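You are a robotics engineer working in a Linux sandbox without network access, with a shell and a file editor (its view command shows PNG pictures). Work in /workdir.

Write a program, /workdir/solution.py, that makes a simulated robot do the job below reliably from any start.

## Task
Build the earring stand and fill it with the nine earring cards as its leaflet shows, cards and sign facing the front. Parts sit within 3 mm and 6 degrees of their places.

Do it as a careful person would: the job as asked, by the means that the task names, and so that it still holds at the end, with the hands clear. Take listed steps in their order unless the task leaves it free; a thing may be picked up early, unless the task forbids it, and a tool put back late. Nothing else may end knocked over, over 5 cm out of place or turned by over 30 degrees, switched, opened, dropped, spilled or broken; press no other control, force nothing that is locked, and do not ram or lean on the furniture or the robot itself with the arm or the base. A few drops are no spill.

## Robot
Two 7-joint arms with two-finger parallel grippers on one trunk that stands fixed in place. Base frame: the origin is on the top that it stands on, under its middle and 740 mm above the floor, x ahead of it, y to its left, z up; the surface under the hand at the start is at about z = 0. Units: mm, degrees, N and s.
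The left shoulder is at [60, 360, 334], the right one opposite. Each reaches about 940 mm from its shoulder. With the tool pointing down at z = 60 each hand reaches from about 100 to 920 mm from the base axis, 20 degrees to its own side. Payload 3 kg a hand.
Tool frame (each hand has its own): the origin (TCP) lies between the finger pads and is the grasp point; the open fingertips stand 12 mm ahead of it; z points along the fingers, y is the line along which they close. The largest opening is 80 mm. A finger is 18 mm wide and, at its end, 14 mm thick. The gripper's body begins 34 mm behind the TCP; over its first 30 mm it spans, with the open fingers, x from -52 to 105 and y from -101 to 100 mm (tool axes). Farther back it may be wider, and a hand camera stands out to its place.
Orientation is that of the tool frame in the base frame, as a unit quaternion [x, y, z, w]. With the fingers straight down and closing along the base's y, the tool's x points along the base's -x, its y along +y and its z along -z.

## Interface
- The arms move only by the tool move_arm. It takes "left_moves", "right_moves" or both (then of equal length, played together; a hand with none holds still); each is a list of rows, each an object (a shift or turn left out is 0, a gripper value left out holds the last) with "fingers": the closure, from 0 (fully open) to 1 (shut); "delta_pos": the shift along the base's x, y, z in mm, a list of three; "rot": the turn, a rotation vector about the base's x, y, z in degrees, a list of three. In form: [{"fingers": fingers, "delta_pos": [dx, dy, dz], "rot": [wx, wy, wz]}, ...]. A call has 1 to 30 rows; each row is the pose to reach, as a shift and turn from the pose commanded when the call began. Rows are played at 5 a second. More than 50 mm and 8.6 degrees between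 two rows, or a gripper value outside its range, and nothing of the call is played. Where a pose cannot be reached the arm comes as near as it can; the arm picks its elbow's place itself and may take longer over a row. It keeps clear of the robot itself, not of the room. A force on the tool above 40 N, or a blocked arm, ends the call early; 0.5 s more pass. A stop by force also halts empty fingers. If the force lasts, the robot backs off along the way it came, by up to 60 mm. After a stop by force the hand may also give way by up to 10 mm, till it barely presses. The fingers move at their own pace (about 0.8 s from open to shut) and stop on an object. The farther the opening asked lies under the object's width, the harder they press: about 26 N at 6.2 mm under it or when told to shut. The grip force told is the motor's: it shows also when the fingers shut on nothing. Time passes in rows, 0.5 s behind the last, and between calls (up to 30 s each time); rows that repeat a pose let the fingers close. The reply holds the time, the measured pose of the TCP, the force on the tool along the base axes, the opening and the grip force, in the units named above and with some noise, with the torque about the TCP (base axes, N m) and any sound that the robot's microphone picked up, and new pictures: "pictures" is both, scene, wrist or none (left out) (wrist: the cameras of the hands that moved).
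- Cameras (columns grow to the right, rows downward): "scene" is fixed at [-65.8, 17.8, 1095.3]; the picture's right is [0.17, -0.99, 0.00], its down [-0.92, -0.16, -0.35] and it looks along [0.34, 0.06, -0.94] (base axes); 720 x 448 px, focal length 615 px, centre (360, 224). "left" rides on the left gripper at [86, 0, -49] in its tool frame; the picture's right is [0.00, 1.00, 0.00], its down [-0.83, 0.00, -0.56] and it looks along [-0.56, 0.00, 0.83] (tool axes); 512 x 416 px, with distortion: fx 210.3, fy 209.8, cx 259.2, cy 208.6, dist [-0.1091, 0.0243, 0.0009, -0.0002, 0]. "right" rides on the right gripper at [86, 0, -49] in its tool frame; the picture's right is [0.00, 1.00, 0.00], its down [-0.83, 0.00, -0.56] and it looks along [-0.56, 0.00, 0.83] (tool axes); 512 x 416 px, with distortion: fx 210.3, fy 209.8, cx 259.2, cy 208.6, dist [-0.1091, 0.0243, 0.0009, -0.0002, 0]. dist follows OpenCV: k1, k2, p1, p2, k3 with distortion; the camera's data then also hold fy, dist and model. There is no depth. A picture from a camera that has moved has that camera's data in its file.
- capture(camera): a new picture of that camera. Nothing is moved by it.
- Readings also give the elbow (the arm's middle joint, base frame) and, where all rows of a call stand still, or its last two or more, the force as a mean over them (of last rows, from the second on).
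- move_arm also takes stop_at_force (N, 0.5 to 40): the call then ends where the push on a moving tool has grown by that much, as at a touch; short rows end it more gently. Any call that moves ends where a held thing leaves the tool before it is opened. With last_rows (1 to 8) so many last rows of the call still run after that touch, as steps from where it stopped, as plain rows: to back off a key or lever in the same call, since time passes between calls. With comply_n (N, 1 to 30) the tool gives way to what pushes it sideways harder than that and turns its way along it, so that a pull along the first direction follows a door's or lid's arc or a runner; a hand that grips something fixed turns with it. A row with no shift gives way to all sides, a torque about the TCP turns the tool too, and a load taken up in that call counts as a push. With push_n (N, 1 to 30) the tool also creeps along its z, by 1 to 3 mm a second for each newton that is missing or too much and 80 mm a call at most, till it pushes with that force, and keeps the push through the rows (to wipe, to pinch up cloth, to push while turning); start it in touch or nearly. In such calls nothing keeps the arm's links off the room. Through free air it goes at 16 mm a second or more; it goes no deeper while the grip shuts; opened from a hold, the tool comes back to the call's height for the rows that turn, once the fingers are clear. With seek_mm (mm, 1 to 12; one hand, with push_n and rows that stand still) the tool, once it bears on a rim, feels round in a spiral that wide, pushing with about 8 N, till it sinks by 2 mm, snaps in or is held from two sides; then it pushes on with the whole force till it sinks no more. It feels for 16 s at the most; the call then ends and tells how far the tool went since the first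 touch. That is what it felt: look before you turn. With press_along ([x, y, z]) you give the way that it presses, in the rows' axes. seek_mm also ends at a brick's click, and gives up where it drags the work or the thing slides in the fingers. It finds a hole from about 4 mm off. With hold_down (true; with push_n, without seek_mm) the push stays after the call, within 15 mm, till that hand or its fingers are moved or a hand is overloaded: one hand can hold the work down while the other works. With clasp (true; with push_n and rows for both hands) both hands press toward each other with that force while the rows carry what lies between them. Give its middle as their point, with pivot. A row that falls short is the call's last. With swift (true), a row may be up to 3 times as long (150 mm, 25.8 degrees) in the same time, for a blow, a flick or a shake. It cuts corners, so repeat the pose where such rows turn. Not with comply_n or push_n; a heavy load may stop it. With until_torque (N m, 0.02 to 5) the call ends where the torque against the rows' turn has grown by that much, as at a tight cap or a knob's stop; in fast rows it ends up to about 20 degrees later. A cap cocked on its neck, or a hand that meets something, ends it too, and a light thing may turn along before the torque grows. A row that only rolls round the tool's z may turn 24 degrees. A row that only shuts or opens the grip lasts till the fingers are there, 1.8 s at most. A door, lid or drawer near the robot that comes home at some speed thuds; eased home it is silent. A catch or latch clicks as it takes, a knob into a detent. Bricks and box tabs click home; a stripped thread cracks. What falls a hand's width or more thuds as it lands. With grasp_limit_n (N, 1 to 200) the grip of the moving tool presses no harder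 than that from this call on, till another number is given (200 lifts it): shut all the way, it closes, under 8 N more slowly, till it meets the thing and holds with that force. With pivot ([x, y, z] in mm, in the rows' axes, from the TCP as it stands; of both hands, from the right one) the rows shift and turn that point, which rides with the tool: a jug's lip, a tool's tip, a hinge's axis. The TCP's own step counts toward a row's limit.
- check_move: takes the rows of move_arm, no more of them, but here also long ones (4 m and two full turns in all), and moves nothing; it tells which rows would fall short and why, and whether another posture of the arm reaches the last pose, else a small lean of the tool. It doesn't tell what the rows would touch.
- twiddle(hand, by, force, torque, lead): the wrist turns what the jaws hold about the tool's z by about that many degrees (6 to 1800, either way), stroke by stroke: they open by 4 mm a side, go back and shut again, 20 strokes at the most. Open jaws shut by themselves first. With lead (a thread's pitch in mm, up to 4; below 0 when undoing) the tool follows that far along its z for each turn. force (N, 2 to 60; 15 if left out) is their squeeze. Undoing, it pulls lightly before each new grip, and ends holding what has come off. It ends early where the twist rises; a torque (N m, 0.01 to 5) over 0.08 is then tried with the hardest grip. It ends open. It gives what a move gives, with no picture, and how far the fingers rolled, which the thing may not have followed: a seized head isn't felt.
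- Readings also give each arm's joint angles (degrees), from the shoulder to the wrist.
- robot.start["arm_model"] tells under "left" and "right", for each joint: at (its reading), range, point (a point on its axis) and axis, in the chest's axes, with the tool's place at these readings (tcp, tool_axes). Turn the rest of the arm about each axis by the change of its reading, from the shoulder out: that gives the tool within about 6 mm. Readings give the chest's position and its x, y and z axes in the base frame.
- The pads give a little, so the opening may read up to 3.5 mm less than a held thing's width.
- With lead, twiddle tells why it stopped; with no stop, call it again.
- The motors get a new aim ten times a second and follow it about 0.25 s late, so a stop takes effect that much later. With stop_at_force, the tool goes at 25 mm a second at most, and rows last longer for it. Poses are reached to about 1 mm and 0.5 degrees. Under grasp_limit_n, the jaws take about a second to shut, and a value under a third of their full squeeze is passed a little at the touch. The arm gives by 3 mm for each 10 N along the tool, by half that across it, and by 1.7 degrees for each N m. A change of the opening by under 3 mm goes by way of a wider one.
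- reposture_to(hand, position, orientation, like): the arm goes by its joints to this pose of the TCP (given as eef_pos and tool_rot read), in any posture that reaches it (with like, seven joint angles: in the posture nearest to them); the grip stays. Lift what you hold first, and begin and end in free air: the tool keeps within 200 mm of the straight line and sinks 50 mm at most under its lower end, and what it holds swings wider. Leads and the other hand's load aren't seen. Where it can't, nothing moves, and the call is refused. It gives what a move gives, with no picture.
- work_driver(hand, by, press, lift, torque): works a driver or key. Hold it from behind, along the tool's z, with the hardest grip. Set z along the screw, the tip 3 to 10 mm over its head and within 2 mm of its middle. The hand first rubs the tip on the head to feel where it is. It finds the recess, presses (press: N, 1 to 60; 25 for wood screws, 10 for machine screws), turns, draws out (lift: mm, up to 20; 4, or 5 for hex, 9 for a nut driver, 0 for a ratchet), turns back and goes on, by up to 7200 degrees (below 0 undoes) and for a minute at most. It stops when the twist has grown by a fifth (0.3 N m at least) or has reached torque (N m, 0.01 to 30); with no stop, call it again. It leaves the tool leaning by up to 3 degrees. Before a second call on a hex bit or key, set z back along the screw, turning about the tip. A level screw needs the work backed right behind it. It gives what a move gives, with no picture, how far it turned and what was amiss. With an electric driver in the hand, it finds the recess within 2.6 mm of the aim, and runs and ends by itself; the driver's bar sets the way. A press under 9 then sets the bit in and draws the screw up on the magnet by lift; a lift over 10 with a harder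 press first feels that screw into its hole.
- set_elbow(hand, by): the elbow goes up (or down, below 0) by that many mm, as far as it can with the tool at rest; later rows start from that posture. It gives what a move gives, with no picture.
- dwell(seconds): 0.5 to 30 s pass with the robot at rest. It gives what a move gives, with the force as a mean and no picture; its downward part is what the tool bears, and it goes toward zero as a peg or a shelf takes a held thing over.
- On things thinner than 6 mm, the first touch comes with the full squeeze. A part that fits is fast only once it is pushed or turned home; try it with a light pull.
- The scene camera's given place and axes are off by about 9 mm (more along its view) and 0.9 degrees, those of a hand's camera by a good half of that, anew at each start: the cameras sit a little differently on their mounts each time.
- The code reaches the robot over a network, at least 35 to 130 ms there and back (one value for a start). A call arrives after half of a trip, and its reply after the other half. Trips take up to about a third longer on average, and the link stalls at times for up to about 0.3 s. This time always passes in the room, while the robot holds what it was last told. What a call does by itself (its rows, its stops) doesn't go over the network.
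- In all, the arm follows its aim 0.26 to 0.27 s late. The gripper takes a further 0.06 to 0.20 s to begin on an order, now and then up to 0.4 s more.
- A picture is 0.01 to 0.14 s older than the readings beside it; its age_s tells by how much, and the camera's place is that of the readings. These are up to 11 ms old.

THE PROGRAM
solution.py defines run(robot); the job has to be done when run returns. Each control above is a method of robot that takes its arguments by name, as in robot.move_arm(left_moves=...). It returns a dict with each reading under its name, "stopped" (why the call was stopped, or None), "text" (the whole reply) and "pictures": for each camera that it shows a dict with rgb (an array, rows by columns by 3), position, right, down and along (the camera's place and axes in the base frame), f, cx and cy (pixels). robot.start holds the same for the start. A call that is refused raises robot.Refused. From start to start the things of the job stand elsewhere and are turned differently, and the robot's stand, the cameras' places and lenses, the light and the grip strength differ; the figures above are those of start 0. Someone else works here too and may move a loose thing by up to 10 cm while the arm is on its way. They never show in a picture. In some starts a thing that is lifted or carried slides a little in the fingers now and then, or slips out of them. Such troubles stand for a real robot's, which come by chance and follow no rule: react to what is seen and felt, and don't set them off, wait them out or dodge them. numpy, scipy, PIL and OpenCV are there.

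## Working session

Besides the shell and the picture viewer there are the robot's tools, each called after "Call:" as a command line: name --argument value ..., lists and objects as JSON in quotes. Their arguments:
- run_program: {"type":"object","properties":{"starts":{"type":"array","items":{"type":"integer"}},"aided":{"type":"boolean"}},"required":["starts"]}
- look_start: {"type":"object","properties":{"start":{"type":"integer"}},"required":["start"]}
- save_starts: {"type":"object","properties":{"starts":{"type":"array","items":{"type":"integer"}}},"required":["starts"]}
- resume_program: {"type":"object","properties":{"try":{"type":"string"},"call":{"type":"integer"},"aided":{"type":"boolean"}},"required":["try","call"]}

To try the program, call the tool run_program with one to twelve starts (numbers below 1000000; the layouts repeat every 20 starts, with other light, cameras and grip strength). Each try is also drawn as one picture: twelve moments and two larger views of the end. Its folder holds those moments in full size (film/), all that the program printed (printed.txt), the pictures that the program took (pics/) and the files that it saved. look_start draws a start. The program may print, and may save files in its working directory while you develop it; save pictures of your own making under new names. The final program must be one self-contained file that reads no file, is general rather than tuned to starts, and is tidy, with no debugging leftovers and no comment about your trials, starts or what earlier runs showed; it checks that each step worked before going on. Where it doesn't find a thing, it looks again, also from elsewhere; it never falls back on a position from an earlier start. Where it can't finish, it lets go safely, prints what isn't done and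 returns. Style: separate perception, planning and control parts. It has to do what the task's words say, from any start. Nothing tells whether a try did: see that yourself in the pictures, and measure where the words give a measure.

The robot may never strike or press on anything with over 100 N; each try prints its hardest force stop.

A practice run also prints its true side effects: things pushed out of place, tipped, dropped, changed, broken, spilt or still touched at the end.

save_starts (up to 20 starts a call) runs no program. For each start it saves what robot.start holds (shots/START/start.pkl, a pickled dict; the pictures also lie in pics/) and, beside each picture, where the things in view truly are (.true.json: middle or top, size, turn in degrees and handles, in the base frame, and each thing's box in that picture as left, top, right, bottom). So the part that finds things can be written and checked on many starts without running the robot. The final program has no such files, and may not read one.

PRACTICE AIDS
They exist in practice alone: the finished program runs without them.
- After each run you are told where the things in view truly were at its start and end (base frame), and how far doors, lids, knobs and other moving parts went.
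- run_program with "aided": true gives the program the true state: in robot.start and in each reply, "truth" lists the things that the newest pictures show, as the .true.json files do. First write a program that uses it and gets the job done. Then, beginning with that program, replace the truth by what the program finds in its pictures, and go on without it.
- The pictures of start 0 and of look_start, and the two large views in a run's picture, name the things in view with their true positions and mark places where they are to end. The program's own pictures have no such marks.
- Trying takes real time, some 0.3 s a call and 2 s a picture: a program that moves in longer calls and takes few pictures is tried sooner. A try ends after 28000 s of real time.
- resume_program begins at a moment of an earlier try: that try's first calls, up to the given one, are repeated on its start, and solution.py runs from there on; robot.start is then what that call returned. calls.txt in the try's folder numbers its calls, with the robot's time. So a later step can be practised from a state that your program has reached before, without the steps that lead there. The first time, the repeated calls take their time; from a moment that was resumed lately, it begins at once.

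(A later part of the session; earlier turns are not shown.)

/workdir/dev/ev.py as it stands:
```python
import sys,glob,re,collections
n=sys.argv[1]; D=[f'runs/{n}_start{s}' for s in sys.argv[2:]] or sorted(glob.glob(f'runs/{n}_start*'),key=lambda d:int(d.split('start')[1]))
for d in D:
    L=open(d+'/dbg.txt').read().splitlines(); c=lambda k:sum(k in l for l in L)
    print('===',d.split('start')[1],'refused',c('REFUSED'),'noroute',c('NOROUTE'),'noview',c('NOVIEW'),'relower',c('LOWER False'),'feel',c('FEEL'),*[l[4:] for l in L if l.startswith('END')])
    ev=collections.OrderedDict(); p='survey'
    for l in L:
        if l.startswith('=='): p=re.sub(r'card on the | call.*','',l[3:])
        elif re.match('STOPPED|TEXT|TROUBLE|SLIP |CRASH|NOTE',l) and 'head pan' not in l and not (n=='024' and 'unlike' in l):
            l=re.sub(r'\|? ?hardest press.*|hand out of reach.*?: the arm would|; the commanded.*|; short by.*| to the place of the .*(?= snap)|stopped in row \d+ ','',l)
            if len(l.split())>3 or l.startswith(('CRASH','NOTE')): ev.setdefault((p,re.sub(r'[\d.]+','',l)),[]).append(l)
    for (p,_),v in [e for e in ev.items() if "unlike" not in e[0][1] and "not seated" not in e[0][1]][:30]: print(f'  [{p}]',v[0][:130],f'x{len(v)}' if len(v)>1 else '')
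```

```bash
cd /workdir && dev/py dev/ev.py 032 | cut -c1-170 | head -90
```

```text
=== 60 refused 0 noroute 2 noview 1 relower 1 feel 1 cpu 164 s, 114 views, 973 calls, t 1574
=== 61 refused 0 noroute 0 noview 2 relower 1 feel 1 cpu 110 s, 110 views, 894 calls, t 1401
  [survey] NOTE find_moved sign [419.8 163.74 18. ] call 87 t 126 snap 0 
  [survey] NOTE found sign [420.6 164.4 18. ] 23 
  [survey] NOTE flipped sign [16] [-0.03 -0.17 -0.15 0. ] 
  [right cheek] NOTE examine right call 133 t 202 snap 5 
  [middle bottom rail] NOTE find_fallen daisy card [277.07 -69.47 88.17] call 853 t 1332 snap 53 
  [middle bottom rail] NOTE found daisy card [277.2 -69.5 88.1] x [0.99 -0. -0.12] z [0.12 0. 0.99] call 891 t 1393 snap 54 
  [middle bottom rail] NOTE truly [276.0, -70.0, 87.0] -90.0 6 off 2 
  [middle bottom rail] TROUBLE in fill the middle card on the bottom rail could not be set in snap 55 
=== 62 refused 0 noroute 0 noview 4 relower 0 feel 4 cpu 157 s, 156 views, 1267 calls, t 2016
  [left cheek] TROUBLE in deliver the left hand did not get through snap 4 
  [left cheek] NOTE look_over call 179 t 282 snap 5 
  [left cheek] NOTE examine left call 205 t 316 snap 6 
  [left cheek] TEXT 241 reposture_to the right wrist leant on something, up to 28 N 
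  [left cheek] TEXT 242 dwell the right wrist leant on something, up to 29 N x3
  [left cheek] TEXT 246 move_arm the right wrist leant on something, up to 29 N x6
  [right cheek] TEXT 255 reposture_to the right wrist leant on something, up to 29 N x5
  [right cheek] TEXT 259 move_arm the right wrist leant on something, up to 29 N 
  [left top rail] NOTE find_fallen hoop card [371.78 490.49 155.32] call 773 t 1228 snap 46 
  [left top rail] NOTE found hoop card [371.3 490.2 154.6] x [0.99 -0. -0.12] z [0.12 -0. 0.99] call 802 t 1269 snap 47 
  [left top rail] NOTE truly [317.0, 430.0, 121.0] -90.0 6 off 88 
=== 63 refused 0 noroute 0 noview 0 relower 1 feel 2 cpu 152 s, 114 views, 893 calls, t 1445
=== 64 refused 0 noroute 1 noview 0 relower 0 feel 0 cpu 141 s, 112 views, 908 calls, t 1508
=== 65 refused 0 noroute 0 noview 1 relower 4 feel 7 cpu 149 s, 148 views, 1196 calls, t 1889
  [middle top rail] NOTE find_fallen drop card [371.54 -70.35 154.64] call 651 t 1024 snap 39 
  [middle top rail] NOTE found drop card [371.2 -70.4 155.7] x [0.99 0. -0.11] z [0.11 -0. 0.99] call 688 t 1084 snap 40 
  [middle top rail] NOTE truly [370.0, -71.0, 155.0] -90.0 6 off 1 
  [right top rail] NOTE find_fallen hoop card [371.4 -130. 155.07] call 728 t 1151 snap 44 
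  [right top rail] NOTE found hoop card [371.3 -129.7 155.3] x [0.99 0.01 -0.12] z [0.12 -0. 0.99] call 786 t 1237 snap 45 
  [right top rail] NOTE truly [370.0, -130.0, 155.0] -90.0 6 off 1 
  [left post] NOTE examine left call 1066 t 1685 snap 64 
=== 66 refused 0 noroute 1 noview 0 relower 0 feel 0 cpu 143 s, 116 views, 964 calls, t 1603
  [bottom rail] NOTE examine left call 203 t 345 snap 10 
=== 67 refused 0 noroute 0 noview 0 relower 0 feel 0 cpu 123 s, 114 views, 855 calls, t 1445
=== 68 refused 1 noroute 5 noview 0 relower 4 feel 4 cpu 199 s, 151 views, 1253 calls, t 2028
  [bottom rail] NOTE examine left call 230 t 368 snap 10 
  [right bottom rail] NOTE find_fallen drop card [270.03 -79.07 89.35] call 1091 t 1770 snap 64 
  [right bottom rail] NOTE flipped drop card [125, 126, 127, 128] [0.06 0.32 0. 0.15] 
  [right bottom rail] NOTE found drop card [271.3 -78.6 88. ] x [0.99 0. 0.11] z [-0.11 -0.01 0.99] call 1126 t 1825 snap 65 
  [right bottom rail] NOTE truly [270.0, -79.0, 87.0] -90.0 6 off 2 
  [sign] NOTE find_fallen sign [406.81 -18.91 215.91] call 1158 t 1882 snap 69 
  [sign] NOTE found sign [407.3 -18.9 216.2] x [1. 0. 0.] z [-0. -0. 1.] call 1191 t 1931 snap 70 
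  [sign] NOTE truly [407.0, -20.0, 216.0] -90.0 2 off 1 
=== 69 refused 0 noroute 1 noview 0 relower 2 feel 2 cpu 140 s, 125 views, 988 calls, t 1581
  [survey] NOTE flipped sign [16] [-0.03 -0.14 -0.11 0. ] 
  [right top rail] NOTE examine right call 404 t 645 snap 26 
  [left post] NOTE examine left call 870 t 1388 snap 56 
```

```bash
cd /workdir && cat dev/src/51_build.py
```

```text
# The fingers keep a part flat between them, but it may slide and turn in that plane. By its edges it may twist too.
HELD = (0.7, 0.2, 0.7, 0.4, 0.5, 0.4), (1, 0, 1, 0, 1, 0)
HELD_EDGEWISE = (1.2, 0.2, 0.7, 0.6, 1.2, 0.6), (1, 0, 1, 0.7, 1, 0.7)
NUDGES = ((0, 0), (0, 0), (1.5, 0), (-1.5, 0), (0, 2), (0, -2))
MOST_ACTIONS = 30


class Builder:
    """Fills the places of the stand in the leaflet's order. `touched` is the part that a hand was last at,
    until it has been seen at rest again."""

    def __init__(self, driver):
        self.driver, self.scene, self.survey = driver, driver.scene, Survey(driver)
        self.base, self.steps = None, leaflet_steps(None)
        self.touched = self.hold = self.examined = None
        self.failures, self.knocked = [], False

    def fetch(self, part, arm, grasp, reach):
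        """Looks at the part from right above it and takes it up, unless it has been moved."""
        driver = self.driver
        driver.make_way_for(arm)
        driver.set_fingers(arm, grasp.opening)
        driver.go(arm, reach.postures[0])
        if not self.survey.is_in_place(part, [driver.clear_look(arm)]):
            return
        self.touched, tool = part, gripping_pose(part, grasp)
        hover = reach.tools[0] @ inverse(reach.tools[1]) @ tool
        by_the_tips = carry(inverse(tool), part.corners)[:, 2].min() > 4
        driver.set_fingers(arm, grasp.opening)
        try:
            for pose, pace in ((raised(tool, 28), 5), (backed_off(tool, -4 * by_the_tips), 2.5)):
                if driver.glide(arm, pose, pace, guard=4) and (inverse(tool) @ arm.tool)[2, 3] < -2.5:
                    raise Knock(f"the fingers met something over the {part.name}")
            driver.grip(arm, part, grasp)
        finally:
            driver.glide(arm, hover)

    def measure_load(self, arm, views, anchors=()):
        """Finds how the part lies in the fingers. Returns how far it has slid or turned; infinity if it isn't made out."""
        part, thought = arm.load, arm.grip
        freedom = Freedom([part], arm.tool, *(HELD_EDGEWISE if arm.grasp.edgewise else HELD))
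        if locate(freedom, views, self.scene.things, anchors, (0, 2, 6, 14, 14, 30)) < FOUND:
            return np.inf
        settle_flip(part, views, self.scene.things, margin=0.35)
        arm.grip = inverse(arm.tool) @ part.pose
        return max(apart(inverse(thought), inverse(arm.grip)))

    def examine(self, arm, posture=SHOWING):
        """Shows the load's broad side to the other camera and measures it. Returns how far it has slid, and the views."""
        driver, partner, part = self.driver, self.scene.partner(arm), arm.load
        driver.make_way_for(arm)
        driver.go(arm, posture)
        lookers = [arm] + [partner] * driver.aim_camera(partner, face_sights(part), [part])
        views = [driver.clear_look(looker) for looker in lookers]
        slid = self.measure_load(arm, views)
        if slid == np.inf:
            raise Trouble(f"the {part.name} can't be made out in the fingers")
        self.examined = self.hold
        return slid, views

    def hand_over(self, giver, grasp, give, take):
        driver, taker, part = self.driver, self.scene.partner(giver), giver.load
        slid, views = self.examine(giver, give.postures[1])
        if slid > 6:
            return
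        driver.set_fingers(taker, grasp.opening)
        driver.go(taker, take.postures[0])
        if self.measure_load(giver, views[1:] + [driver.clear_look(looker) for looker in (taker, giver)]) > 6:
            raise Trouble(f"the {part.name} has shifted in the fingers")
        tool = part.pose @ grasp.pose
        driver.set_fingers(taker, grasp.opening)
        try:
            if any(driver.glide(taker, backed_off(tool, distance), 3, guard=3) for distance in (35, 0)):
                raise Trouble(f"the {taker.hand} hand met something on its way to the {part.name}")
            driver.grip(taker, part, grasp)
            driver.release(giver, part, backed_off(giver.aim, BACK_OFF))
        finally:
            empty = taker if giver.load else giver
            driver.glide(empty, backed_off(empty.aim, BACK_OFF))

    def lower(self, arm, place, aside):
        """Lowers the part into its place, giving way to the chamfers that it meets. Tells whether it reaches its seat."""
        driver, push, part, tries = self.driver, HANDLING[place.shape].push, arm.load, 6
        first, *way = [pose @ inverse(arm.grip @ place.turn_of(part)) for pose in place.way_in()]
        if driver.glide(arm, aside @ first, 4, push):
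            return False
        for tool in way:
            while driver.glide(arm, aside @ tool, 1.5, push) and place.height_of(part) > 1.5:
                slope, tries = driver.feel_slope(arm), tries - 1
                if not (slope.any() and tries):
                    return False
                aside = shift(*0.7 * slope) @ aside
                driver.glide(arm, shift(*0.7 * slope) @ arm.aim)
        return place.height_of(part) < 1.5 and driver.feel_seat(arm)

    def insert(self, arm, place, lookers):
        """Measures the part against the stand and sets it in, over and over until it sits; then lets go.
        Tells whether it got that far, which it doesn't if the stand or the part have shifted."""
        driver, part, hover, drift = self.driver, arm.load, arm.aim, np.zeros(2)
        for failed, nudge in enumerate(NUDGES):
            views = [driver.clear_look(looker) for looker in lookers]
            if not self.survey.is_in_place(self.base, views):
                return False
            for bearer in place.bearers:
                self.measure_seated(bearer.part, views, (0, 1))
            slid = self.measure_load(arm, views, self.scene.group(self.base))
            if 6 < slid < np.inf or (slid > 2.5 or failed > 1) and self.examined != self.hold:
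                self.examine(arm)
                return False
            try:
                if self.lower(arm, place, shift(*nudge - drift)):
                    driver.release(arm, part, hover)
                    driver.glide(arm, between(arm.aim, hover, 0.25))
                    return True
                drift = 0.6 * ((arm.tool - arm.aim) @ arm.grip)[:2, 3]
            finally:
                driver.glide(arm, hover, 4)
        raise Trouble(f"the {place.name} does not go in")

    def measure_seated(self, part, views, widenings=WIDER):
        stand = [thing for thing in self.scene.group(self.base) if thing is not part]
        return locate(Freedom([part], part.pose, HANDLING[part.shape].play), views, self.scene.things, stand, widenings) > FOUND

    def accept(self, place):
        """Counts the place as filled if the part that was just seen at rest sits in it."""
        part, self.touched = self.touched, None
        if place.holds(part):
            place.part, part.carrier = part, self.base

    def deliver(self, arm, place, reach):
        driver, part, partner = self.driver, arm.load, self.scene.partner(arm)
        driver.make_way_for(arm)
        driver.go(arm, reach.postures[0])
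        driver.glide(arm, reach.tools[-2], 5, HANDLING[part.shape].push)
        watched = any(driver.aim_camera(partner, place.sights(*wish), [part], reach.postures) for wish in ((1, 20), (1.5, 35)))
        lookers = [arm] + [partner] * watched
        if self.insert(arm, place, lookers):
            part.pose = place.at_rest()
            if self.measure_seated(part, [driver.clear_look(looker) for looker in lookers]) and place.holds(part):
                self.accept(place)

    def set_down(self, arm):
        """Lowers the load onto a free stretch of the table and lets go of it."""
        driver, part = self.driver, arm.load
        driver.make_way_for(arm)
        for reach in itertools.islice(ways_down(self.scene, arm), 4):
            if driver.travel(arm, reach.postures[0]):
                driver.glide(arm, shift(z=-15) @ reach.tools[1], 3, guard=3)
                driver.release(arm, part, reach.tools[0])
                driver.glide(arm, reach.tools[0])
                return
        raise Trouble(f"there is nowhere to set the {part.name} down")

    def advance(self, place):
        """Takes the next action that brings a part nearer to the place. Tells whether there is one."""
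        if self.knocked:
            self.knocked = False
            self.survey.look_over(self.touched)
        elif arm := self.scene.loaded_arm():
            self.hold = arm.load, arm, arm.grasp
            relay = Relay(self.scene, arm.load, place, self.failures)
            hopeful = self.failures.count(self.hold) < 4
            if handover := hopeful and relay.handover(arm):
                self.hand_over(arm, *handover)
            elif hopeful and relay.failed and self.examined != self.hold:
                self.examine(arm)
            elif reach := hopeful and relay.delivery(arm):
                self.deliver(arm, place, reach)
            else:
                self.set_down(arm)
        elif self.touched:
            self.survey.find_fallen(self.touched, [place.at_rest()])
            self.accept(place)
        elif option := next(fetches_for(self.scene, place, self.failures), None):
            self.hold = option[1][:3]
            self.fetch(*option[1])
        else:
            return False
        return True

    def fill(self, place):
        for _ in range(MOST_ACTIONS):
            try:
                if not self.advance(place):
                    break
            except Trouble as trouble:
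                print(f"{place.name}: {trouble}")
                self.failures.append(self.hold)
                self.examined, self.knocked = None, isinstance(trouble, Knock)
            if place.part:
                return
        raise Trouble(f"the {place.name} could not be set in")

    def inspect(self):
        """Looks over the cards and the sign, which rest on all else, and sets in again what no longer sits right."""
        places = [place for place in itertools.chain(*self.steps) if place.part and place.shape not in (CHEEK, RAIL, POST)]
        if not places:
            return
        views = list(self.survey.looks_at(self.base.middle + 100 * Z, 300, ((35, 35), (-35, 35)), self.scene.things))
        self.survey.is_in_place(self.base, views)
        for place in places:
            place.part.pose = place.at_rest()
            if not (self.measure_seated(place.part, views, (0, 1, 3)) and place.holds(place.part)):
                self.touched, place.part.carrier, place.part = place.part, None, None
                self.fill(place)

    def run(self):
        self.base = self.survey.run()
        self.steps = leaflet_steps(self.base)
        for step in self.steps:
            for place in easiest_order(self.scene, step)[1]:
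                self.fill(place)
            self.inspect()

    def wind_up(self):
        """Sets down what is still held, takes the hands clear and tells what isn't done."""
        with contextlib.suppress(Trouble):
            if arm := self.scene.loaded_arm():
                self.set_down(arm)
        for arm in self.scene.arms.values():
            with contextlib.suppress(Trouble):
                self.driver.make_way_for(arm)
        missing = [place.name for place in itertools.chain(*self.steps) if not place.part]
        print("Not done: " + ", ".join(missing) if missing else "The stand is built and filled.")


def run(robot):
    builder = Builder(Driver(robot))
    try:
        builder.run()
    except (Trouble, robot.Refused) as trouble:
        print(f"Stopping: {trouble}")
    finally:
        builder.wind_up()
```

```bash
cd /workdir && cat dev/src/40_control.py dev/src/33_places.py
```

```text
# ======================================================================================================
# Control
# ======================================================================================================

TOUCHED, LOST, SHORT = "as much as was asked", "left the tool", "out of reach"


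def rows_to(start, goal, pace):
    """The rows of a straight move by `pace` mm a row, and two more in which the tool settles."""
    step = np.r_[goal[:3, 3] - start[:3, 3], six_of(goal @ inverse(start))[3:]]
    count = int(np.clip(np.ceil(max(length(step[:3]) / pace, length(step[3:]) / 3)), 1, 28))
    return [{"delta_pos": (step[:3] * share).tolist(), "rot": (step[3:] * share).tolist()}
            for share in np.minimum(np.arange(1, count + 3) / count, 1)]


class Driver:
    """Moves the arms, takes pictures and keeps the scene in step with the readings."""

    def __init__(self, robot):
        self.robot = robot
        start = robot.start
        arms = {hand: Arm(hand, Chain(start["arm_model"][hand], start["chest position"])) for hand in HANDS}
        self.scene = Scene(arms)
        self.read(start)
        for arm in arms.values():
            arm.aim = arm.tool

    def read(self, reply):
        """Takes the readings over, and notices a load that is gone."""
        for hand, arm in self.scene.arms.items():
            arm.tool = pose_of(reply[hand + "_eef_pos"], Rotation.from_quat(reply[hand + "_tool_rot"]).as_matrix())
            arm.joints = np.array(reply[hand + "_joint angles"], float)
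            arm.opening = reply[hand + "_width"]
            arm.force = np.array(reply.get(hand + "_mean force", reply[hand + "_wrist_force"]))
        if arm := self.scene.loaded_arm():
            part = arm.load
            part.pose = arm.tool @ arm.grip
            if arm.opening < 0.4 * part.shape.size.min():
                arm.load, part.pose = None, shift(z=-part.corners[:, 2].min()) @ part.pose
                raise Trouble(f"the {part.name} slipped out of the fingers")

    def hindrance(self, reply, arm, goal):
        """Reads the reply to a move. Returns what stopped the move or cut it short, or None."""
        hindrance = reply["stopped"] or (SHORT if SHORT in reply["text"] else None)
        try:
            self.read(reply)
        finally:
            arm.aim = arm.tool if hindrance else goal
        if hindrance and LOST in hindrance:
            self.rest(1.0)
        return hindrance

    def play(self, arm, rows, goal, **options):
        return self.hindrance(self.robot.move_arm(**{arm.hand + "_moves": rows}, **options), arm, goal)

    def turn_joints(self, arm, joints):
        tool = arm.chain.tools(joints)[0]
        reply = self.robot.reposture_to(hand=arm.hand, position=tool[:3, 3].tolist(), like=joints.tolist(),
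                                        orientation=Rotation.from_matrix(tool[:3, :3]).as_quat().tolist())
        return self.hindrance(reply, arm, tool)

    def rest(self, seconds=0.5):
        self.read(self.robot.dwell(seconds=seconds))

    def look(self, arm):
        return self.view_in(self.robot.capture(camera=arm.hand), arm)

    def view_in(self, reply, arm):
        picture = reply["pictures"][arm.hand]
        axes = Rotation.from_matrix(np.transpose([picture[key] for key in ("right", "down", "along")])).as_matrix()
        tool = pose_of(arm.tool[:3, 3], axes @ GIVEN_MOUNT[:3, :3].T)
        own = Solids.join([HAND, finger_solids(arm.opening)]).at(tool)
        cover = Solids.join([own, Solids.balls(arm.chain.foot()), self.scene.partner(arm).solids()])
        return View(picture, tool, arm.mount, cover, table_colour_in(self.robot.start["pictures"][arm.hand]))

    def reposture(self, arm, joints, halvings=3):
        """Turns the joints evenly to a posture, in smaller steps if that is refused. Tells whether the arm got there.
        An arm that meets something goes back."""
        start = arm.joints
        try:
            hindrance = self.turn_joints(arm, joints)
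        except self.robot.Refused:
            return halvings > 0 and all(self.reposture(arm, step, halvings - 1) for step in ((start + joints) / 2, joints))
        if hindrance and LOST not in hindrance:
            with contextlib.suppress(self.robot.Refused):
                self.turn_joints(arm, start)
            raise Knock(f"the {arm.hand} arm was stopped on its way")
        return not hindrance and arm.chain.are_alike(arm.joints, joints)

    def travel(self, arm, goal):
        """Takes the arm to a posture through free air. Tells whether it got there."""
        barred = []
        while len(barred) < 4:
            route = Router(self.scene, arm, goal, barred).route()
            if route is None:
                break
            legs = itertools.pairwise([arm.joints, *route])
            missed = next((leg for leg in legs if not self.reposture(arm, leg[1])), None)
            if missed is None:
                return True
            barred.append(missed)
        return False

    def go(self, arm, goal):
        if not self.travel(arm, goal):
            raise Trouble(f"the {arm.hand} arm finds no way")

    def glide(self, arm, goal, pace=6.0, guard=None):
        """Moves the tool straight to a pose, by `pace` mm a row. Tells whether a push of `guard` N stopped it."""
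        start = arm.aim
        hindrance = self.play(arm, rows_to(start, goal, pace), goal, **({"stop_at_force": guard} if guard else {}))
        if hindrance and TOUCHED in hindrance:
            way = unit((goal - start)[:3, 3])
            arm.aim = pose_of(start[:3, 3] + way * dot(way, (arm.tool - start)[:3, 3]), arm.tool[:3, :3])
            return True
        if hindrance and LOST in hindrance:
            return self.glide(arm, goal, pace, guard)
        if hindrance or max(apart(arm.tool, goal)) > 6:
            raise Knock(f"the {arm.hand} hand did not get through")
        return False

    def feel_slope(self, arm):
        """Presses the load lightly onto what it has met. Returns the way in which that pushes it aside, if any."""
        start = arm.aim
        for down in (1.2, 2.4):
            self.glide(arm, shift(z=-down) @ start, 0.6)
            self.rest()
            if arm.force[2] > 2:
                break
        push = arm.force * (1, 1, 0)
        self.glide(arm, shift(z=0.5) @ start)
        return unit(push) * (length(push) > 0.5)

    def feel_seat(self, arm):
        """Tells whether the load stands on something, or does so a little lower down."""
        return arm.force[2] > 1.5 or self.glide(arm, shift(z=-2.5) @ arm.aim, 0.5, guard=2) or arm.force[2] > 1.5

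    def set_fingers(self, arm, opening):
        for _ in range(2):
            if abs(opening - arm.opening) < 1 or not self.play(arm, [{"fingers": 1 - opening / WIDEST}] * 2, arm.aim):
                return

    def grip(self, arm, part, grasp):
        """Shuts the fingers on the part, which they bring to their middle, and checks its width."""
        off = six_of(inverse(gripping_pose(part, grasp)) @ arm.tool) * (1, 0, 1, 0, 1, 0)
        self.set_fingers(arm, 0)
        if not max(grasp.width - 3.5, 0.4 * grasp.width) < arm.opening < grasp.width + 2.5:
            self.set_fingers(arm, grasp.opening)
            raise Trouble(f"the fingers missed the {part.name}")
        self.scene.partner(arm).load = part.carrier = None
        arm.load, arm.grasp, arm.grip = part, grasp, inverse(grasp.pose @ motion(off))

    def release(self, arm, part, retreat):
        """Opens the fingers, well clear of the part if there is room for that on the way to the retreat."""
        obstacles = self.scene.obstacles(arm, [part])
        way = [between(arm.tool, retreat, share) for share in np.linspace(0, 1, 7)]
        openings = np.minimum(arm.grasp.width + np.array([40, 26, RELEASE]), WIDEST).tolist()
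        roomy = (opening for opening in openings if hand_room(finger_solids(opening), way, obstacles).min() > 5)
        arm.load = None
        self.set_fingers(arm, next(roomy, openings[-1]))

    def park(self, arm):
        return arm.chain.are_alike(arm.joints, PARKED) or self.travel(arm, PARKED)

    def make_way_for(self, arm):
        """Parks the other arm. This one steps aside for it if need be."""
        partner = self.scene.partner(arm)
        if not (self.park(partner) or self.park(arm) and self.park(partner)):
            raise Trouble(f"the {partner.hand} arm finds no way aside")

    def aim_camera(self, arm, sights, subjects=(), partner_postures=None):
        """Takes the hand's camera to where it comes near one of the wishes. Tells whether it got there."""
        options = heapq.merge(*(viewpoints(self.scene, arm, sight, subjects, partner_postures) for sight in sights), key=cost_of)
        return any(self.travel(arm, joints) for _, joints in itertools.islice(options, 5))

    def clear_look(self, arm):
        """A picture from where the hand is, once it is at rest, with empty fingers wide open if there is room."""
        roomy = hand_room(finger_solids(WIDEST), [arm.tool], self.scene.obstacles(arm))[0] > 8
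        if roomy and not arm.load and arm.opening < WIDEST - 2:
            self.set_fingers(arm, WIDEST)
        else:
            self.rest()
        return self.look(arm)
HOVER = 20.0
LEAFLET_ROWS = (("hoop", "drop", "hoop"), ("daisy", "hoop", "daisy"), ("drop", "daisy", "drop"))
# From the top row down: how far the cards lean forward in the slot and above it, so that the hand misses the rows behind.
CARD_LEANS = ((2.0, 0.0), (4.0, -3.0), (7.0, 7.0))
SIGN_HEIGHT = 198.0


@dataclass(eq=False)
class Place:
    """A place for a part: for which shape, its pose in the base's frame, and the places that bear it."""
    name: str
    shape: Shape
    base: Thing
    local: np.ndarray
    bearers: tuple = ()
    leans: tuple = (0.0, 0.0)
    part: Thing = None

    @property
    def hover(self):
        return HANDLING[self.shape].depth + HOVER

    def turn_of(self, part):
        """Of the turns that leave the part the same, the one that brings it nearest to the place's pose."""
        turns = [turn(z=yaw) for yaw in HANDLING[self.shape].yaws]
        return min(turns, key=lambda turned: apart(part.pose @ turned, self.base.pose @ self.local)[1])

    def seat(self):
        """Where the part's foot belongs, given how its bearers sit."""
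        pose = self.base.pose @ self.local
        if self.bearers:
            tops = [carry(bearer.part.pose - self.base.pose @ bearer.local, bearer.shape.high * Z) for bearer in self.bearers]
            pose[:2, 3] += np.mean(tops, axis=0)[:2]
        return pose

    def at_rest(self):
        return self.seat() @ CARD_AT_REST if self.shape in CARDS.values() else self.seat()

    def holds(self, part):
        """Whether the part stands here the right way round, with its whole foot on the seat and not leaning back."""
        off = inverse(self.seat()) @ part.pose @ self.turn_of(part)
        return (length(off[:2, 3]) < 3 and np.abs(carry(off, self.shape.corners[::2])[:, 2]).max() < 2.5
                and off[0, 0] > 0.95 and off[2, 2] > 0.985 and off[0, 2] < 0.05)

    def height_of(self, part):
        return (inverse(self.seat()) @ part.pose)[2, 3]

    def above(self, height):
        """The part's pose on its way down, at a height above the seat."""
        return self.seat() @ turn(y=-np.interp(height, (0, self.hover), self.leans)) @ shift(z=height)

    def way_in(self):
        """The part's poses from just above the first touch to a little under its seat.
        A card goes in with one corner first, and that corner is led to the slot's end."""
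        depth = HANDLING[self.shape].depth
        if self.shape not in CARDS.values():
            return [self.above(depth + 4), self.above(-1.5)]
        tipped = turn_about(self.shape.low * Y, x=6)
        return [self.above(depth + 4) @ shift(y=3) @ tipped, self.above(depth - 3.5) @ shift(y=3) @ tipped,
                self.above(depth - 3.5) @ shift(y=-1.2) @ tipped, self.above(depth - 4) @ shift(y=-0.8), self.above(-1.5)]

    def sights(self, farther, swing):
        """Wishes for a picture of the place with the part's foot over it, from either side."""
        azimuth, dip, distance = HANDLING[self.shape].sight
        foot = self.shape.corners[::2] * 0.85
        points = np.concatenate([carry(self.above(height), foot) for height in (self.hover - HOVER + 3, self.hover + 15)])
        return [Sight(points, heading(self.base.pose) + side * azimuth, dip, distance * farther, swing) for side in SIDES]


def leaflet_steps(base):
    """The places that each of the leaflet's steps fills."""
    words = {1: "left", 0: "middle", -1: "right"}
    cheeks = [Place(f"{words[side]} cheek", CHEEK, base, shift(-8.3, 97 * side, 6)) for side in SIDES]
    rails = [Place(f"{level} rail", RAIL, base, shift(x - 8.2, 0, z - 7), tuple(cheeks))
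             for level, (x, z) in zip(("bottom", "middle", "top"), STEPS)]
    rows = [[Place(f"{words[side]} card on the {rail.name}", CARDS[kind], base,
                   rail.local @ shift(0, CARD_PITCH * side, 9), (rail,), leans) for side, kind in zip(words, kinds)]
            for rail, kinds, leans in zip(rails[::-1], LEAFLET_ROWS, CARD_LEANS)]
    posts = [Place(f"{words[side]} post", POST, base, shift(70, 60 * side, 6)) for side in SIDES]
    return [cheeks, rails, *rows, posts, [Place("sign", SIGN, base, shift(70, 0, SIGN_HEIGHT), tuple(posts))]]
```

```bash
cd /workdir && cat dev/t17.py; grep -n "== middle card on the bottom" runs/032_start61/dbg.txt; awk '/== middle card on the bottom/{f=1} f' runs/032_start61/dbg.txt | cut -c1-220 | head -50
```

```text
from dlib import *
import re
for n in sys.argv[1:]:
    r=Run(n); txt=open(r.dir+'/dbg.txt').read()
    marks=[(int(m[2]),m[1]) for m in re.finditer(r'== (.*?) call (\d+)',txt)]
    short=lambda s:''.join(w[0] for w in s.split() if w not in('card','on','the','rail'))
    base=r.things[0]; hist={}
    for i,T in r.d['truth']:
        if i>=len(r.d['views']): continue
        call=r.d['views'][i]['call']; step=short(([m for c,m in marks if c<=call] or ['s'])[-1])
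        for t in T:
            if 'earring card' in t['name']:
                p=carry(inverse(base.pose),np.array(t['centre']))
                for z,row,x in((155,'t',38.8),(121,'m',-8.2),(87,'b',-55.2)):
                    if abs(p[2]-z)<2 and abs(p[0]-x)<12 and abs(p[1])<70:
                        h=hist.setdefault('lmr'[1-round(p[1]/59)]+row,[])
                        v=(round(p[0]-x+1.6,1),t.get('tilt'))
                        if not h or abs(h[-1][1][0]-v[0])>1.2: h.append((step,v,i))
    print(n,'; '.join(k+':'+' '.join('%s#%d(%g,%s)'%(s,i,*v) for s,v,i in h) for k,h in hist.items()))
319:== middle card on the bottom rail call 674 t 1047 snap 42
414:== middle card on the bottom rail call 853 t 1332 snap 52
== middle card on the bottom rail call 674 t 1047 snap 42
 FETCH daisy card [314.58 236.71 5. ] right grasp [0. 0. 62.] [0. 0. -1.] w1.5 r0 cost 0.3 [60. 39. 7. 104. -7. 38. -17.] call 674 t 1047 snap 43
 fit123 card block [84] [0.13 0.08 -0. -0. -0. -0.24] agree 0.90 doubt 0.72
 glide 683 r togo [1.06 0.39 -1. ] off [-1.06 -0.39 1. ] [-0.08 0.08 -0.12] F [-0.2, 0.0, 0.1] w 22.2
 glide 684 r togo [-0.24 0.19 -0.2 ] off [0.24 -0.19 0.2 ] [-0.08 0.08 -0.12] F [-0.4, 0.0, 0.8] w 22.2
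 grip 1.2 F [-0.2, -0.2, -0.6] [0.01, -0.01, 0.0]
 DELIVER right 3 cost 2.3 [65. -12. -11. 166. -21. 22. -17.] call 686 t 1082 snap 44
 glide 689 r togo [-0.24 0.84 -1.09] off [0.24 -0.84 1.09] [-0.08 0.11 -0.19] F [0.0, -1.4, -0.2] w 1.2
 fit124 base [85, 86] [0.64 0.05 -0. -0. -0. 0.01] agree 0.87 doubt 0.48
 fit125 rail [85, 86] [0.03 0.97 -0.06 0.13 0.15 -0.04] agree 0.91 doubt 1.17
 fit126 daisy card [85, 86] [-0.62 -0.35 0.09 -0.21 -0.2 -0.18] agree 0.94 doubt 0.81
 flips daisy card [85, 86] [0.02 0.02 0. 0. ]
 glide 700 r togo [-0.82 0.96 -0.24] off [0.82 -0.96 0.24] [0.04 -0.18 -0.27] F [-0.6, 0.6, 0.1] w 1.2
 glide 701 r togo [-0.51 -0.24 0.01] off [0.51 0.24 -0.01] [0.03 -0.19 -0.11] F [0.6, 0.6, 0.3] w 1.2
 glide 702 r togo [-0.4 -0.14 -0.19] off [0.4 0.14 0.19] [0.03 -0.19 -0.11] F [0.0, -1.3, 0.2] w 1.2
 glide 703 r togo [-0.08 0.5 0.34] off [0.08 -0.5 -0.34] [0.01 -0.17 0.09] F [1.4, -0.3, -0.4] w 1.2
 glide 704 r TOUCH togo [-0.57 0.5 -1.8 ] off [0.79 -0.32 0.06] [0. 0. 0.] F [0.0, 0.5, 0.6] w 1.2
 glide 705 r TOUCH togo [-0.69 0.12 -2.46] off [0.69 -0.12 0. ] [0. 0. 0.] F [0.1, -0.8, -0.1] w 1.2
 LOWER True h 0.2
 fit127 daisy card [87, 88] [0.34 -0.19 0.49 0.31 -1.48 0.25] agree 0.89 doubt 0.88
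 holds [0.71 -0.19 0.51 0.3 -5.98 0.26]
 holds [0.71 -0.19 0.51 0.3 -5.98 0.26]
== right card on the bottom rail call 712 t 1120 snap 45
 FETCH drop card [268.26 178.93 5. ] right grasp [0. 0. 67.] [0. -0.28 -0.96] w1.5 r0 cost 0.3 [60. 35. 10. 108. -14. 54. -9.] call 712 t 1120 snap 46
 fit128 card block [89] [0.1 -0.63 -0. 0. -0. 0.06] agree 0.89 doubt 0.73
 glide 725 r togo [0.66 0.05 -0.5 ] off [-0.66 -0.05 0.5 ] [-0.02 0.02 -0.04] F [-0.5, 0.2, 0.3] w 21.7
 glide 726 r togo [-0.55 -0.5 -0.4 ] off [0.55 0.5 0.4 ] [0.14 0.01 -0.04] F [-0.1, 0.5, 1.1] w 21.7
 grip 1.4 F [0.5, 0.3, 0.7] [0.0, 0.02, -0.03]
 DELIVER right 3 cost 2.2 [58. -16. -5. 166. -25. 42. -15.] call 728 t 1149 snap 47
 glide 731 r togo [0.98 -0.4 0.18] off [-0.98 0.4 -0.18] [-0.12 -0.2 -0.08] F [-0.8, 0.2, 0.2] w 1.4
 fit129 base [90, 91] [0.1 0.22 -0. -0. -0. -0.03] agree 0.91 doubt 0.48
 fit130 rail [90, 91] [-0. -0.29 0.02 -0.03 0.35 0.05] agree 0.90 doubt 0.72
 fit131 drop card [90, 91] [-0. -0.23 -0. 0.1 0.01 -0.25] agree 0.78 doubt 1.06
 flips drop card [90, 91] [0. 0. 0. 0.]
 glide 742 r togo [0.16 0.01 0.04] off [-0.16 -0.01 -0.04] [0.01 0.16 -0.12] F [-0.3, -0.3, -0.1] w 1.4
 glide 743 r togo [-0.13 0.81 0.1 ] off [0.13 -0.81 -0.1 ] [0.01 0. -0.1 ] F [1.8, 1.4, -0.2] w 1.4
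 glide 744 r togo [-0.52 -0.09 -0.1 ] off [0.52 0.09 0.1 ] [0.01 0.16 -0.12] F [0.7, -0.7, 0.3] w 1.4
 glide 745 r TOUCH togo [-0.49 1.2 -1.08] off [0.55 0.19 0.57] [-0. -0. 0.] F [0.1, -0.3, 0.8] w 1.4
 FEEL [0. -0. 0.]
 LOWER False h 8.0
 fit132 base [92, 93] [0.09 0.05 -0. 0. -0. -0.11] agree 0.85 doubt 0.49
 fit133 rail [92, 93] [0.2 0.57 -0.01 -0.16 0.13 -0.19] agree 0.88 doubt 0.73
 fit134 drop card [92, 93] [-0.09 -0.15 -0.01 -0.21 -0.03 -0.1 ] agree 0.83 doubt 1.05
 flips drop card [92, 93] [0. 0. 0. 0.]
 glide 756 r togo [0.48 -0.21 -1.97] off [-0.48 0.21 1.97] [0.18 -0.11 0.03] F [-0.2, -0.6, -0.3] w 1.4
 glide 757 r togo [-0.4 -0.51 -1.61] off [0.4 0.51 1.61] [0.18 -0.11 0.03] F [0.3, -0.7, -0.6] w 1.4
 glide 758 r togo [-0.51 -0.01 -0.21] off [0.51 0.01 0.21] [0.18 -0.11 0.03] F [0.4, 0.6, 0.0] w 1.4
 glide 759 r togo [-0.16 0.08 -0.38] off [0.16 -0.08 0.38] [0.2 0.15 0.37] F [0.4, -0.6, 0.7] w 1.4
 glide 760 r TOUCH togo [0.35 0.57 -1.72] off [-0.13 -0.38 -0.06] [-0. 0. -0.] F [0.0, -0.7, 1.2] w 1.4
 glide 761 r TOUCH togo [0.33 0.48 -2.44] off [-0.33 -0.48 0. ] [0. -0. 0.] F [0.8, 0.0, 0.7] w 1.4
```

```bash
cd /workdir && dev/py dev/t17.py 32_60 32_61 32_62 32_63 32_64 32_65 32_66 32_67 32_68 32_69; sed -n 395,440p runs/032_start61/dbg.txt | cut -c1-200
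```

```text
32_60 lt:lt#45(-0.5,2) rt#55(-2.5,6); mt:mt#50(-1.4,6); rt:rt#55(-2.3,6); lm:lm#62(-1.5,6); rm:rm#72(-2.3,6); mb:mb#79(-2.4,6); rb:rb#84(-2.3,6); lb:lb#89(-2.5,6)
32_61 mt:mt#53(-1.2,2); lt:lt#58(-1,2); mm:mm#70(-1.2,4); rm:rm#75(-2.4,6); lm:lm#80(-1,4); mb:mb#87(-2.2,6) rb#92(3.8,6); rb:rb#94(-2.4,6); lb:lb#99(-2,6)
32_62 mt:mt#66(-2.1,6); rt:rt#71(-1.3,6) mb#119(-3.3,6); lm:lm#78(-2,6); rm:rm#83(-2.3,6); mm:mm#88(-2.1,6); mb:mb#119(-3.1,6); rb:rb#128(-3.3,6); lb:lb#133(-3,6)
32_63 rt:rt#45(-0.7,2) mb#79(-2.7,6); lt:lt#50(-2.7,6); mt:mt#55(-1.7,6); rm:rm#62(-2.7,6); lm:lm#72(-1.7,6); mb:mb#79(-2.7,6); lb:lb#84(-2.7,6); rb:rb#89(-2.7,6)
32_64 lt:lt#45(-1,2) mt#50(-3,4); mt:mt#50(-2.9,5); lm:lm#62(-3,6); mm:mm#67(-2.9,6); rm:rm#72(-2.8,6); lb:lb#79(-3,6); mb:mb#84(-2.9,6); rb:rb#89(-2.8,6)
32_65 mt:mt#54(-2.3,6) rm#68(3.7,6) mt#90(-1.3,2); rt:rt#59(-1.3,4) rm#68(3.7,6) rt#102(-0.3,2) mb#112(-2.3,5); lm:lm#66(-2.2,6); rm:rm#71(-2.3,6); mm:mm#76(-2.3,6); lb:lb#107(-2.2,6); mb:mb#112(-2.3,6); rb:rb#117(-2.3,6)
32_66 mt:mt#49(-1.2,2) rt#54(-3.2,6); rt:rt#54(-1.1,2) mm#71(-3.1,6); lm:lm#66(-3.2,6); mm:mm#71(-2.2,6); rm:rm#76(-3.1,6); lb:lb#83(-3.2,6); mb:mb#88(-3.2,6); rb:rb#93(-3.1,6)
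32_67 mt:mt#47(-2.1,6); lt:lt#52(-1.1,3) rb#91(-3.1,6); rt:rt#57(-2.1,6); lm:lm#64(-2.1,6); rm:rm#74(-2.1,6); lb:lb#81(-3.1,6); mb:mb#86(-3.1,6); rb:rb#91(-3.1,6)
32_68 lt:lt#61(-1.1,3); mt:mt#66(-1,2); lm:lm#78(-2.1,6); mm:mm#83(-2,5); rm:rm#88(-1.9,4); lb:lb#95(-2.1,6); mb:mb#100(-2,6); rb:rb#105(-1.9,6)
32_69 mt:mt#51(-1.5,3); rt:rt#60(-1.4,3); lm:lm#67(-2.6,6); mm:mm#72(-2.5,4); rm:rm#77(-2.4,5); lb:lb#84(-2.6,6); mb:mb#89(-2.5,6); rb:rb#94(-2.4,6)
 holds [0.09 0.16 0.44 -0.04 -5.42 0.11]
== inspect call 816 t 1283 snap 51
 fit141 base [101, 102] [-0.66 -0.25 -0. 0. -0. 0.11] agree 0.84 doubt 0.57
 fit142 hoop card [101, 102] [0.01 -0.48 -0.1 0.21 -1.36 0.07] agree 0.79 doubt 0.93
 holds [0.42 -0.48 -0.1 0.21 -5.86 0.07]
 fit143 drop card [101, 102] [0.21 -0.09 -0.94 0.21 -2.08 0. ] agree 0.87 doubt 0.94
 holds [0.69 -0.09 -0.92 0.21 -6.58 0.01]
 fit144 hoop card [101, 102] [-0.1 0.11 -0.08 -0.1 -1.43 -0.11] agree 0.82 doubt 0.88
 holds [0.3 0.11 -0.08 -0.1 -5.93 -0.11]
 fit145 daisy card [101, 102] [-0.47 0.01 0.78 0.06 -1.2 -0.23] agree 0.93 doubt 1.01
 holds [-0.13 0.01 0.74 0.07 -5.7 -0.23]
 fit146 hoop card [101, 102] [-0.13 0.07 -0.01 0.05 -1.7 -0.05] agree 0.77 doubt 0.97
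 holds [0.27 0.07 -0.02 0.05 -6.2 -0.05]
 fit147 daisy card [101, 102] [-0.52 0.28 0.76 -0.08 -1.34 -0.09] agree 0.93 doubt 0.96
 holds [-0.18 0.28 0.71 -0.08 -5.84 -0.09]
 fit148 drop card [101, 102] [-0.17 0.06 0.24 -0.28 -1.08 -0.03] agree 0.84 doubt 1.09
 holds [0.21 0.06 0.23 -0.28 -5.58 -0.04]
 fit149 daisy card [101, 102] [-0.2 -0.36 1.35 0.12 10.08 -0.08] agree 0.93 doubt 0.99
NOTE not seated [0.1 -0.36 1.33 0.13 5.58 -0.07]
== middle card on the bottom rail call 853 t 1332 snap 52
NOTE find_fallen daisy card [277.07 -69.47 88.17] call 853 t 1332 snap 53
 fit150 daisy card [103, 104, 105, 106] [0.22 0.1 -0.27 0. 1.18 -0.1 ] agree 0.87 doubt 1.03
 fit151 daisy card [103, 104, 105, 106] [3.66 5.48 -6.79 -2.96 -5.54 3.12] agree 0.58 doubt 1.50
 fit152 daisy card [107, 108, 109, 103, 104, 105, 106] [-0.1 -0.12 0.23 -0.15 -0.01 -0.1 ] agree 0.88 doubt 0.64
 flips daisy card [103, 104, 105, 106] [0.1 0.12 0. 0. ]
NOTE found daisy card [277.2 -69.5 88.1] x [0.99 -0. -0.12] z [0.12 0. 0.99] call 891 t 1393 snap 54
NOTE truly [276.0, -70.0, 87.0] -90.0 6 off 2
NOTE not seated [-0.45 -0.47 1.35 -0.03 6.76 -0.26]
TROUBLE in fill the middle card on the bottom rail could not be set in snap 55
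END cpu 110 s, 110 views, 894 calls, t 1401
```

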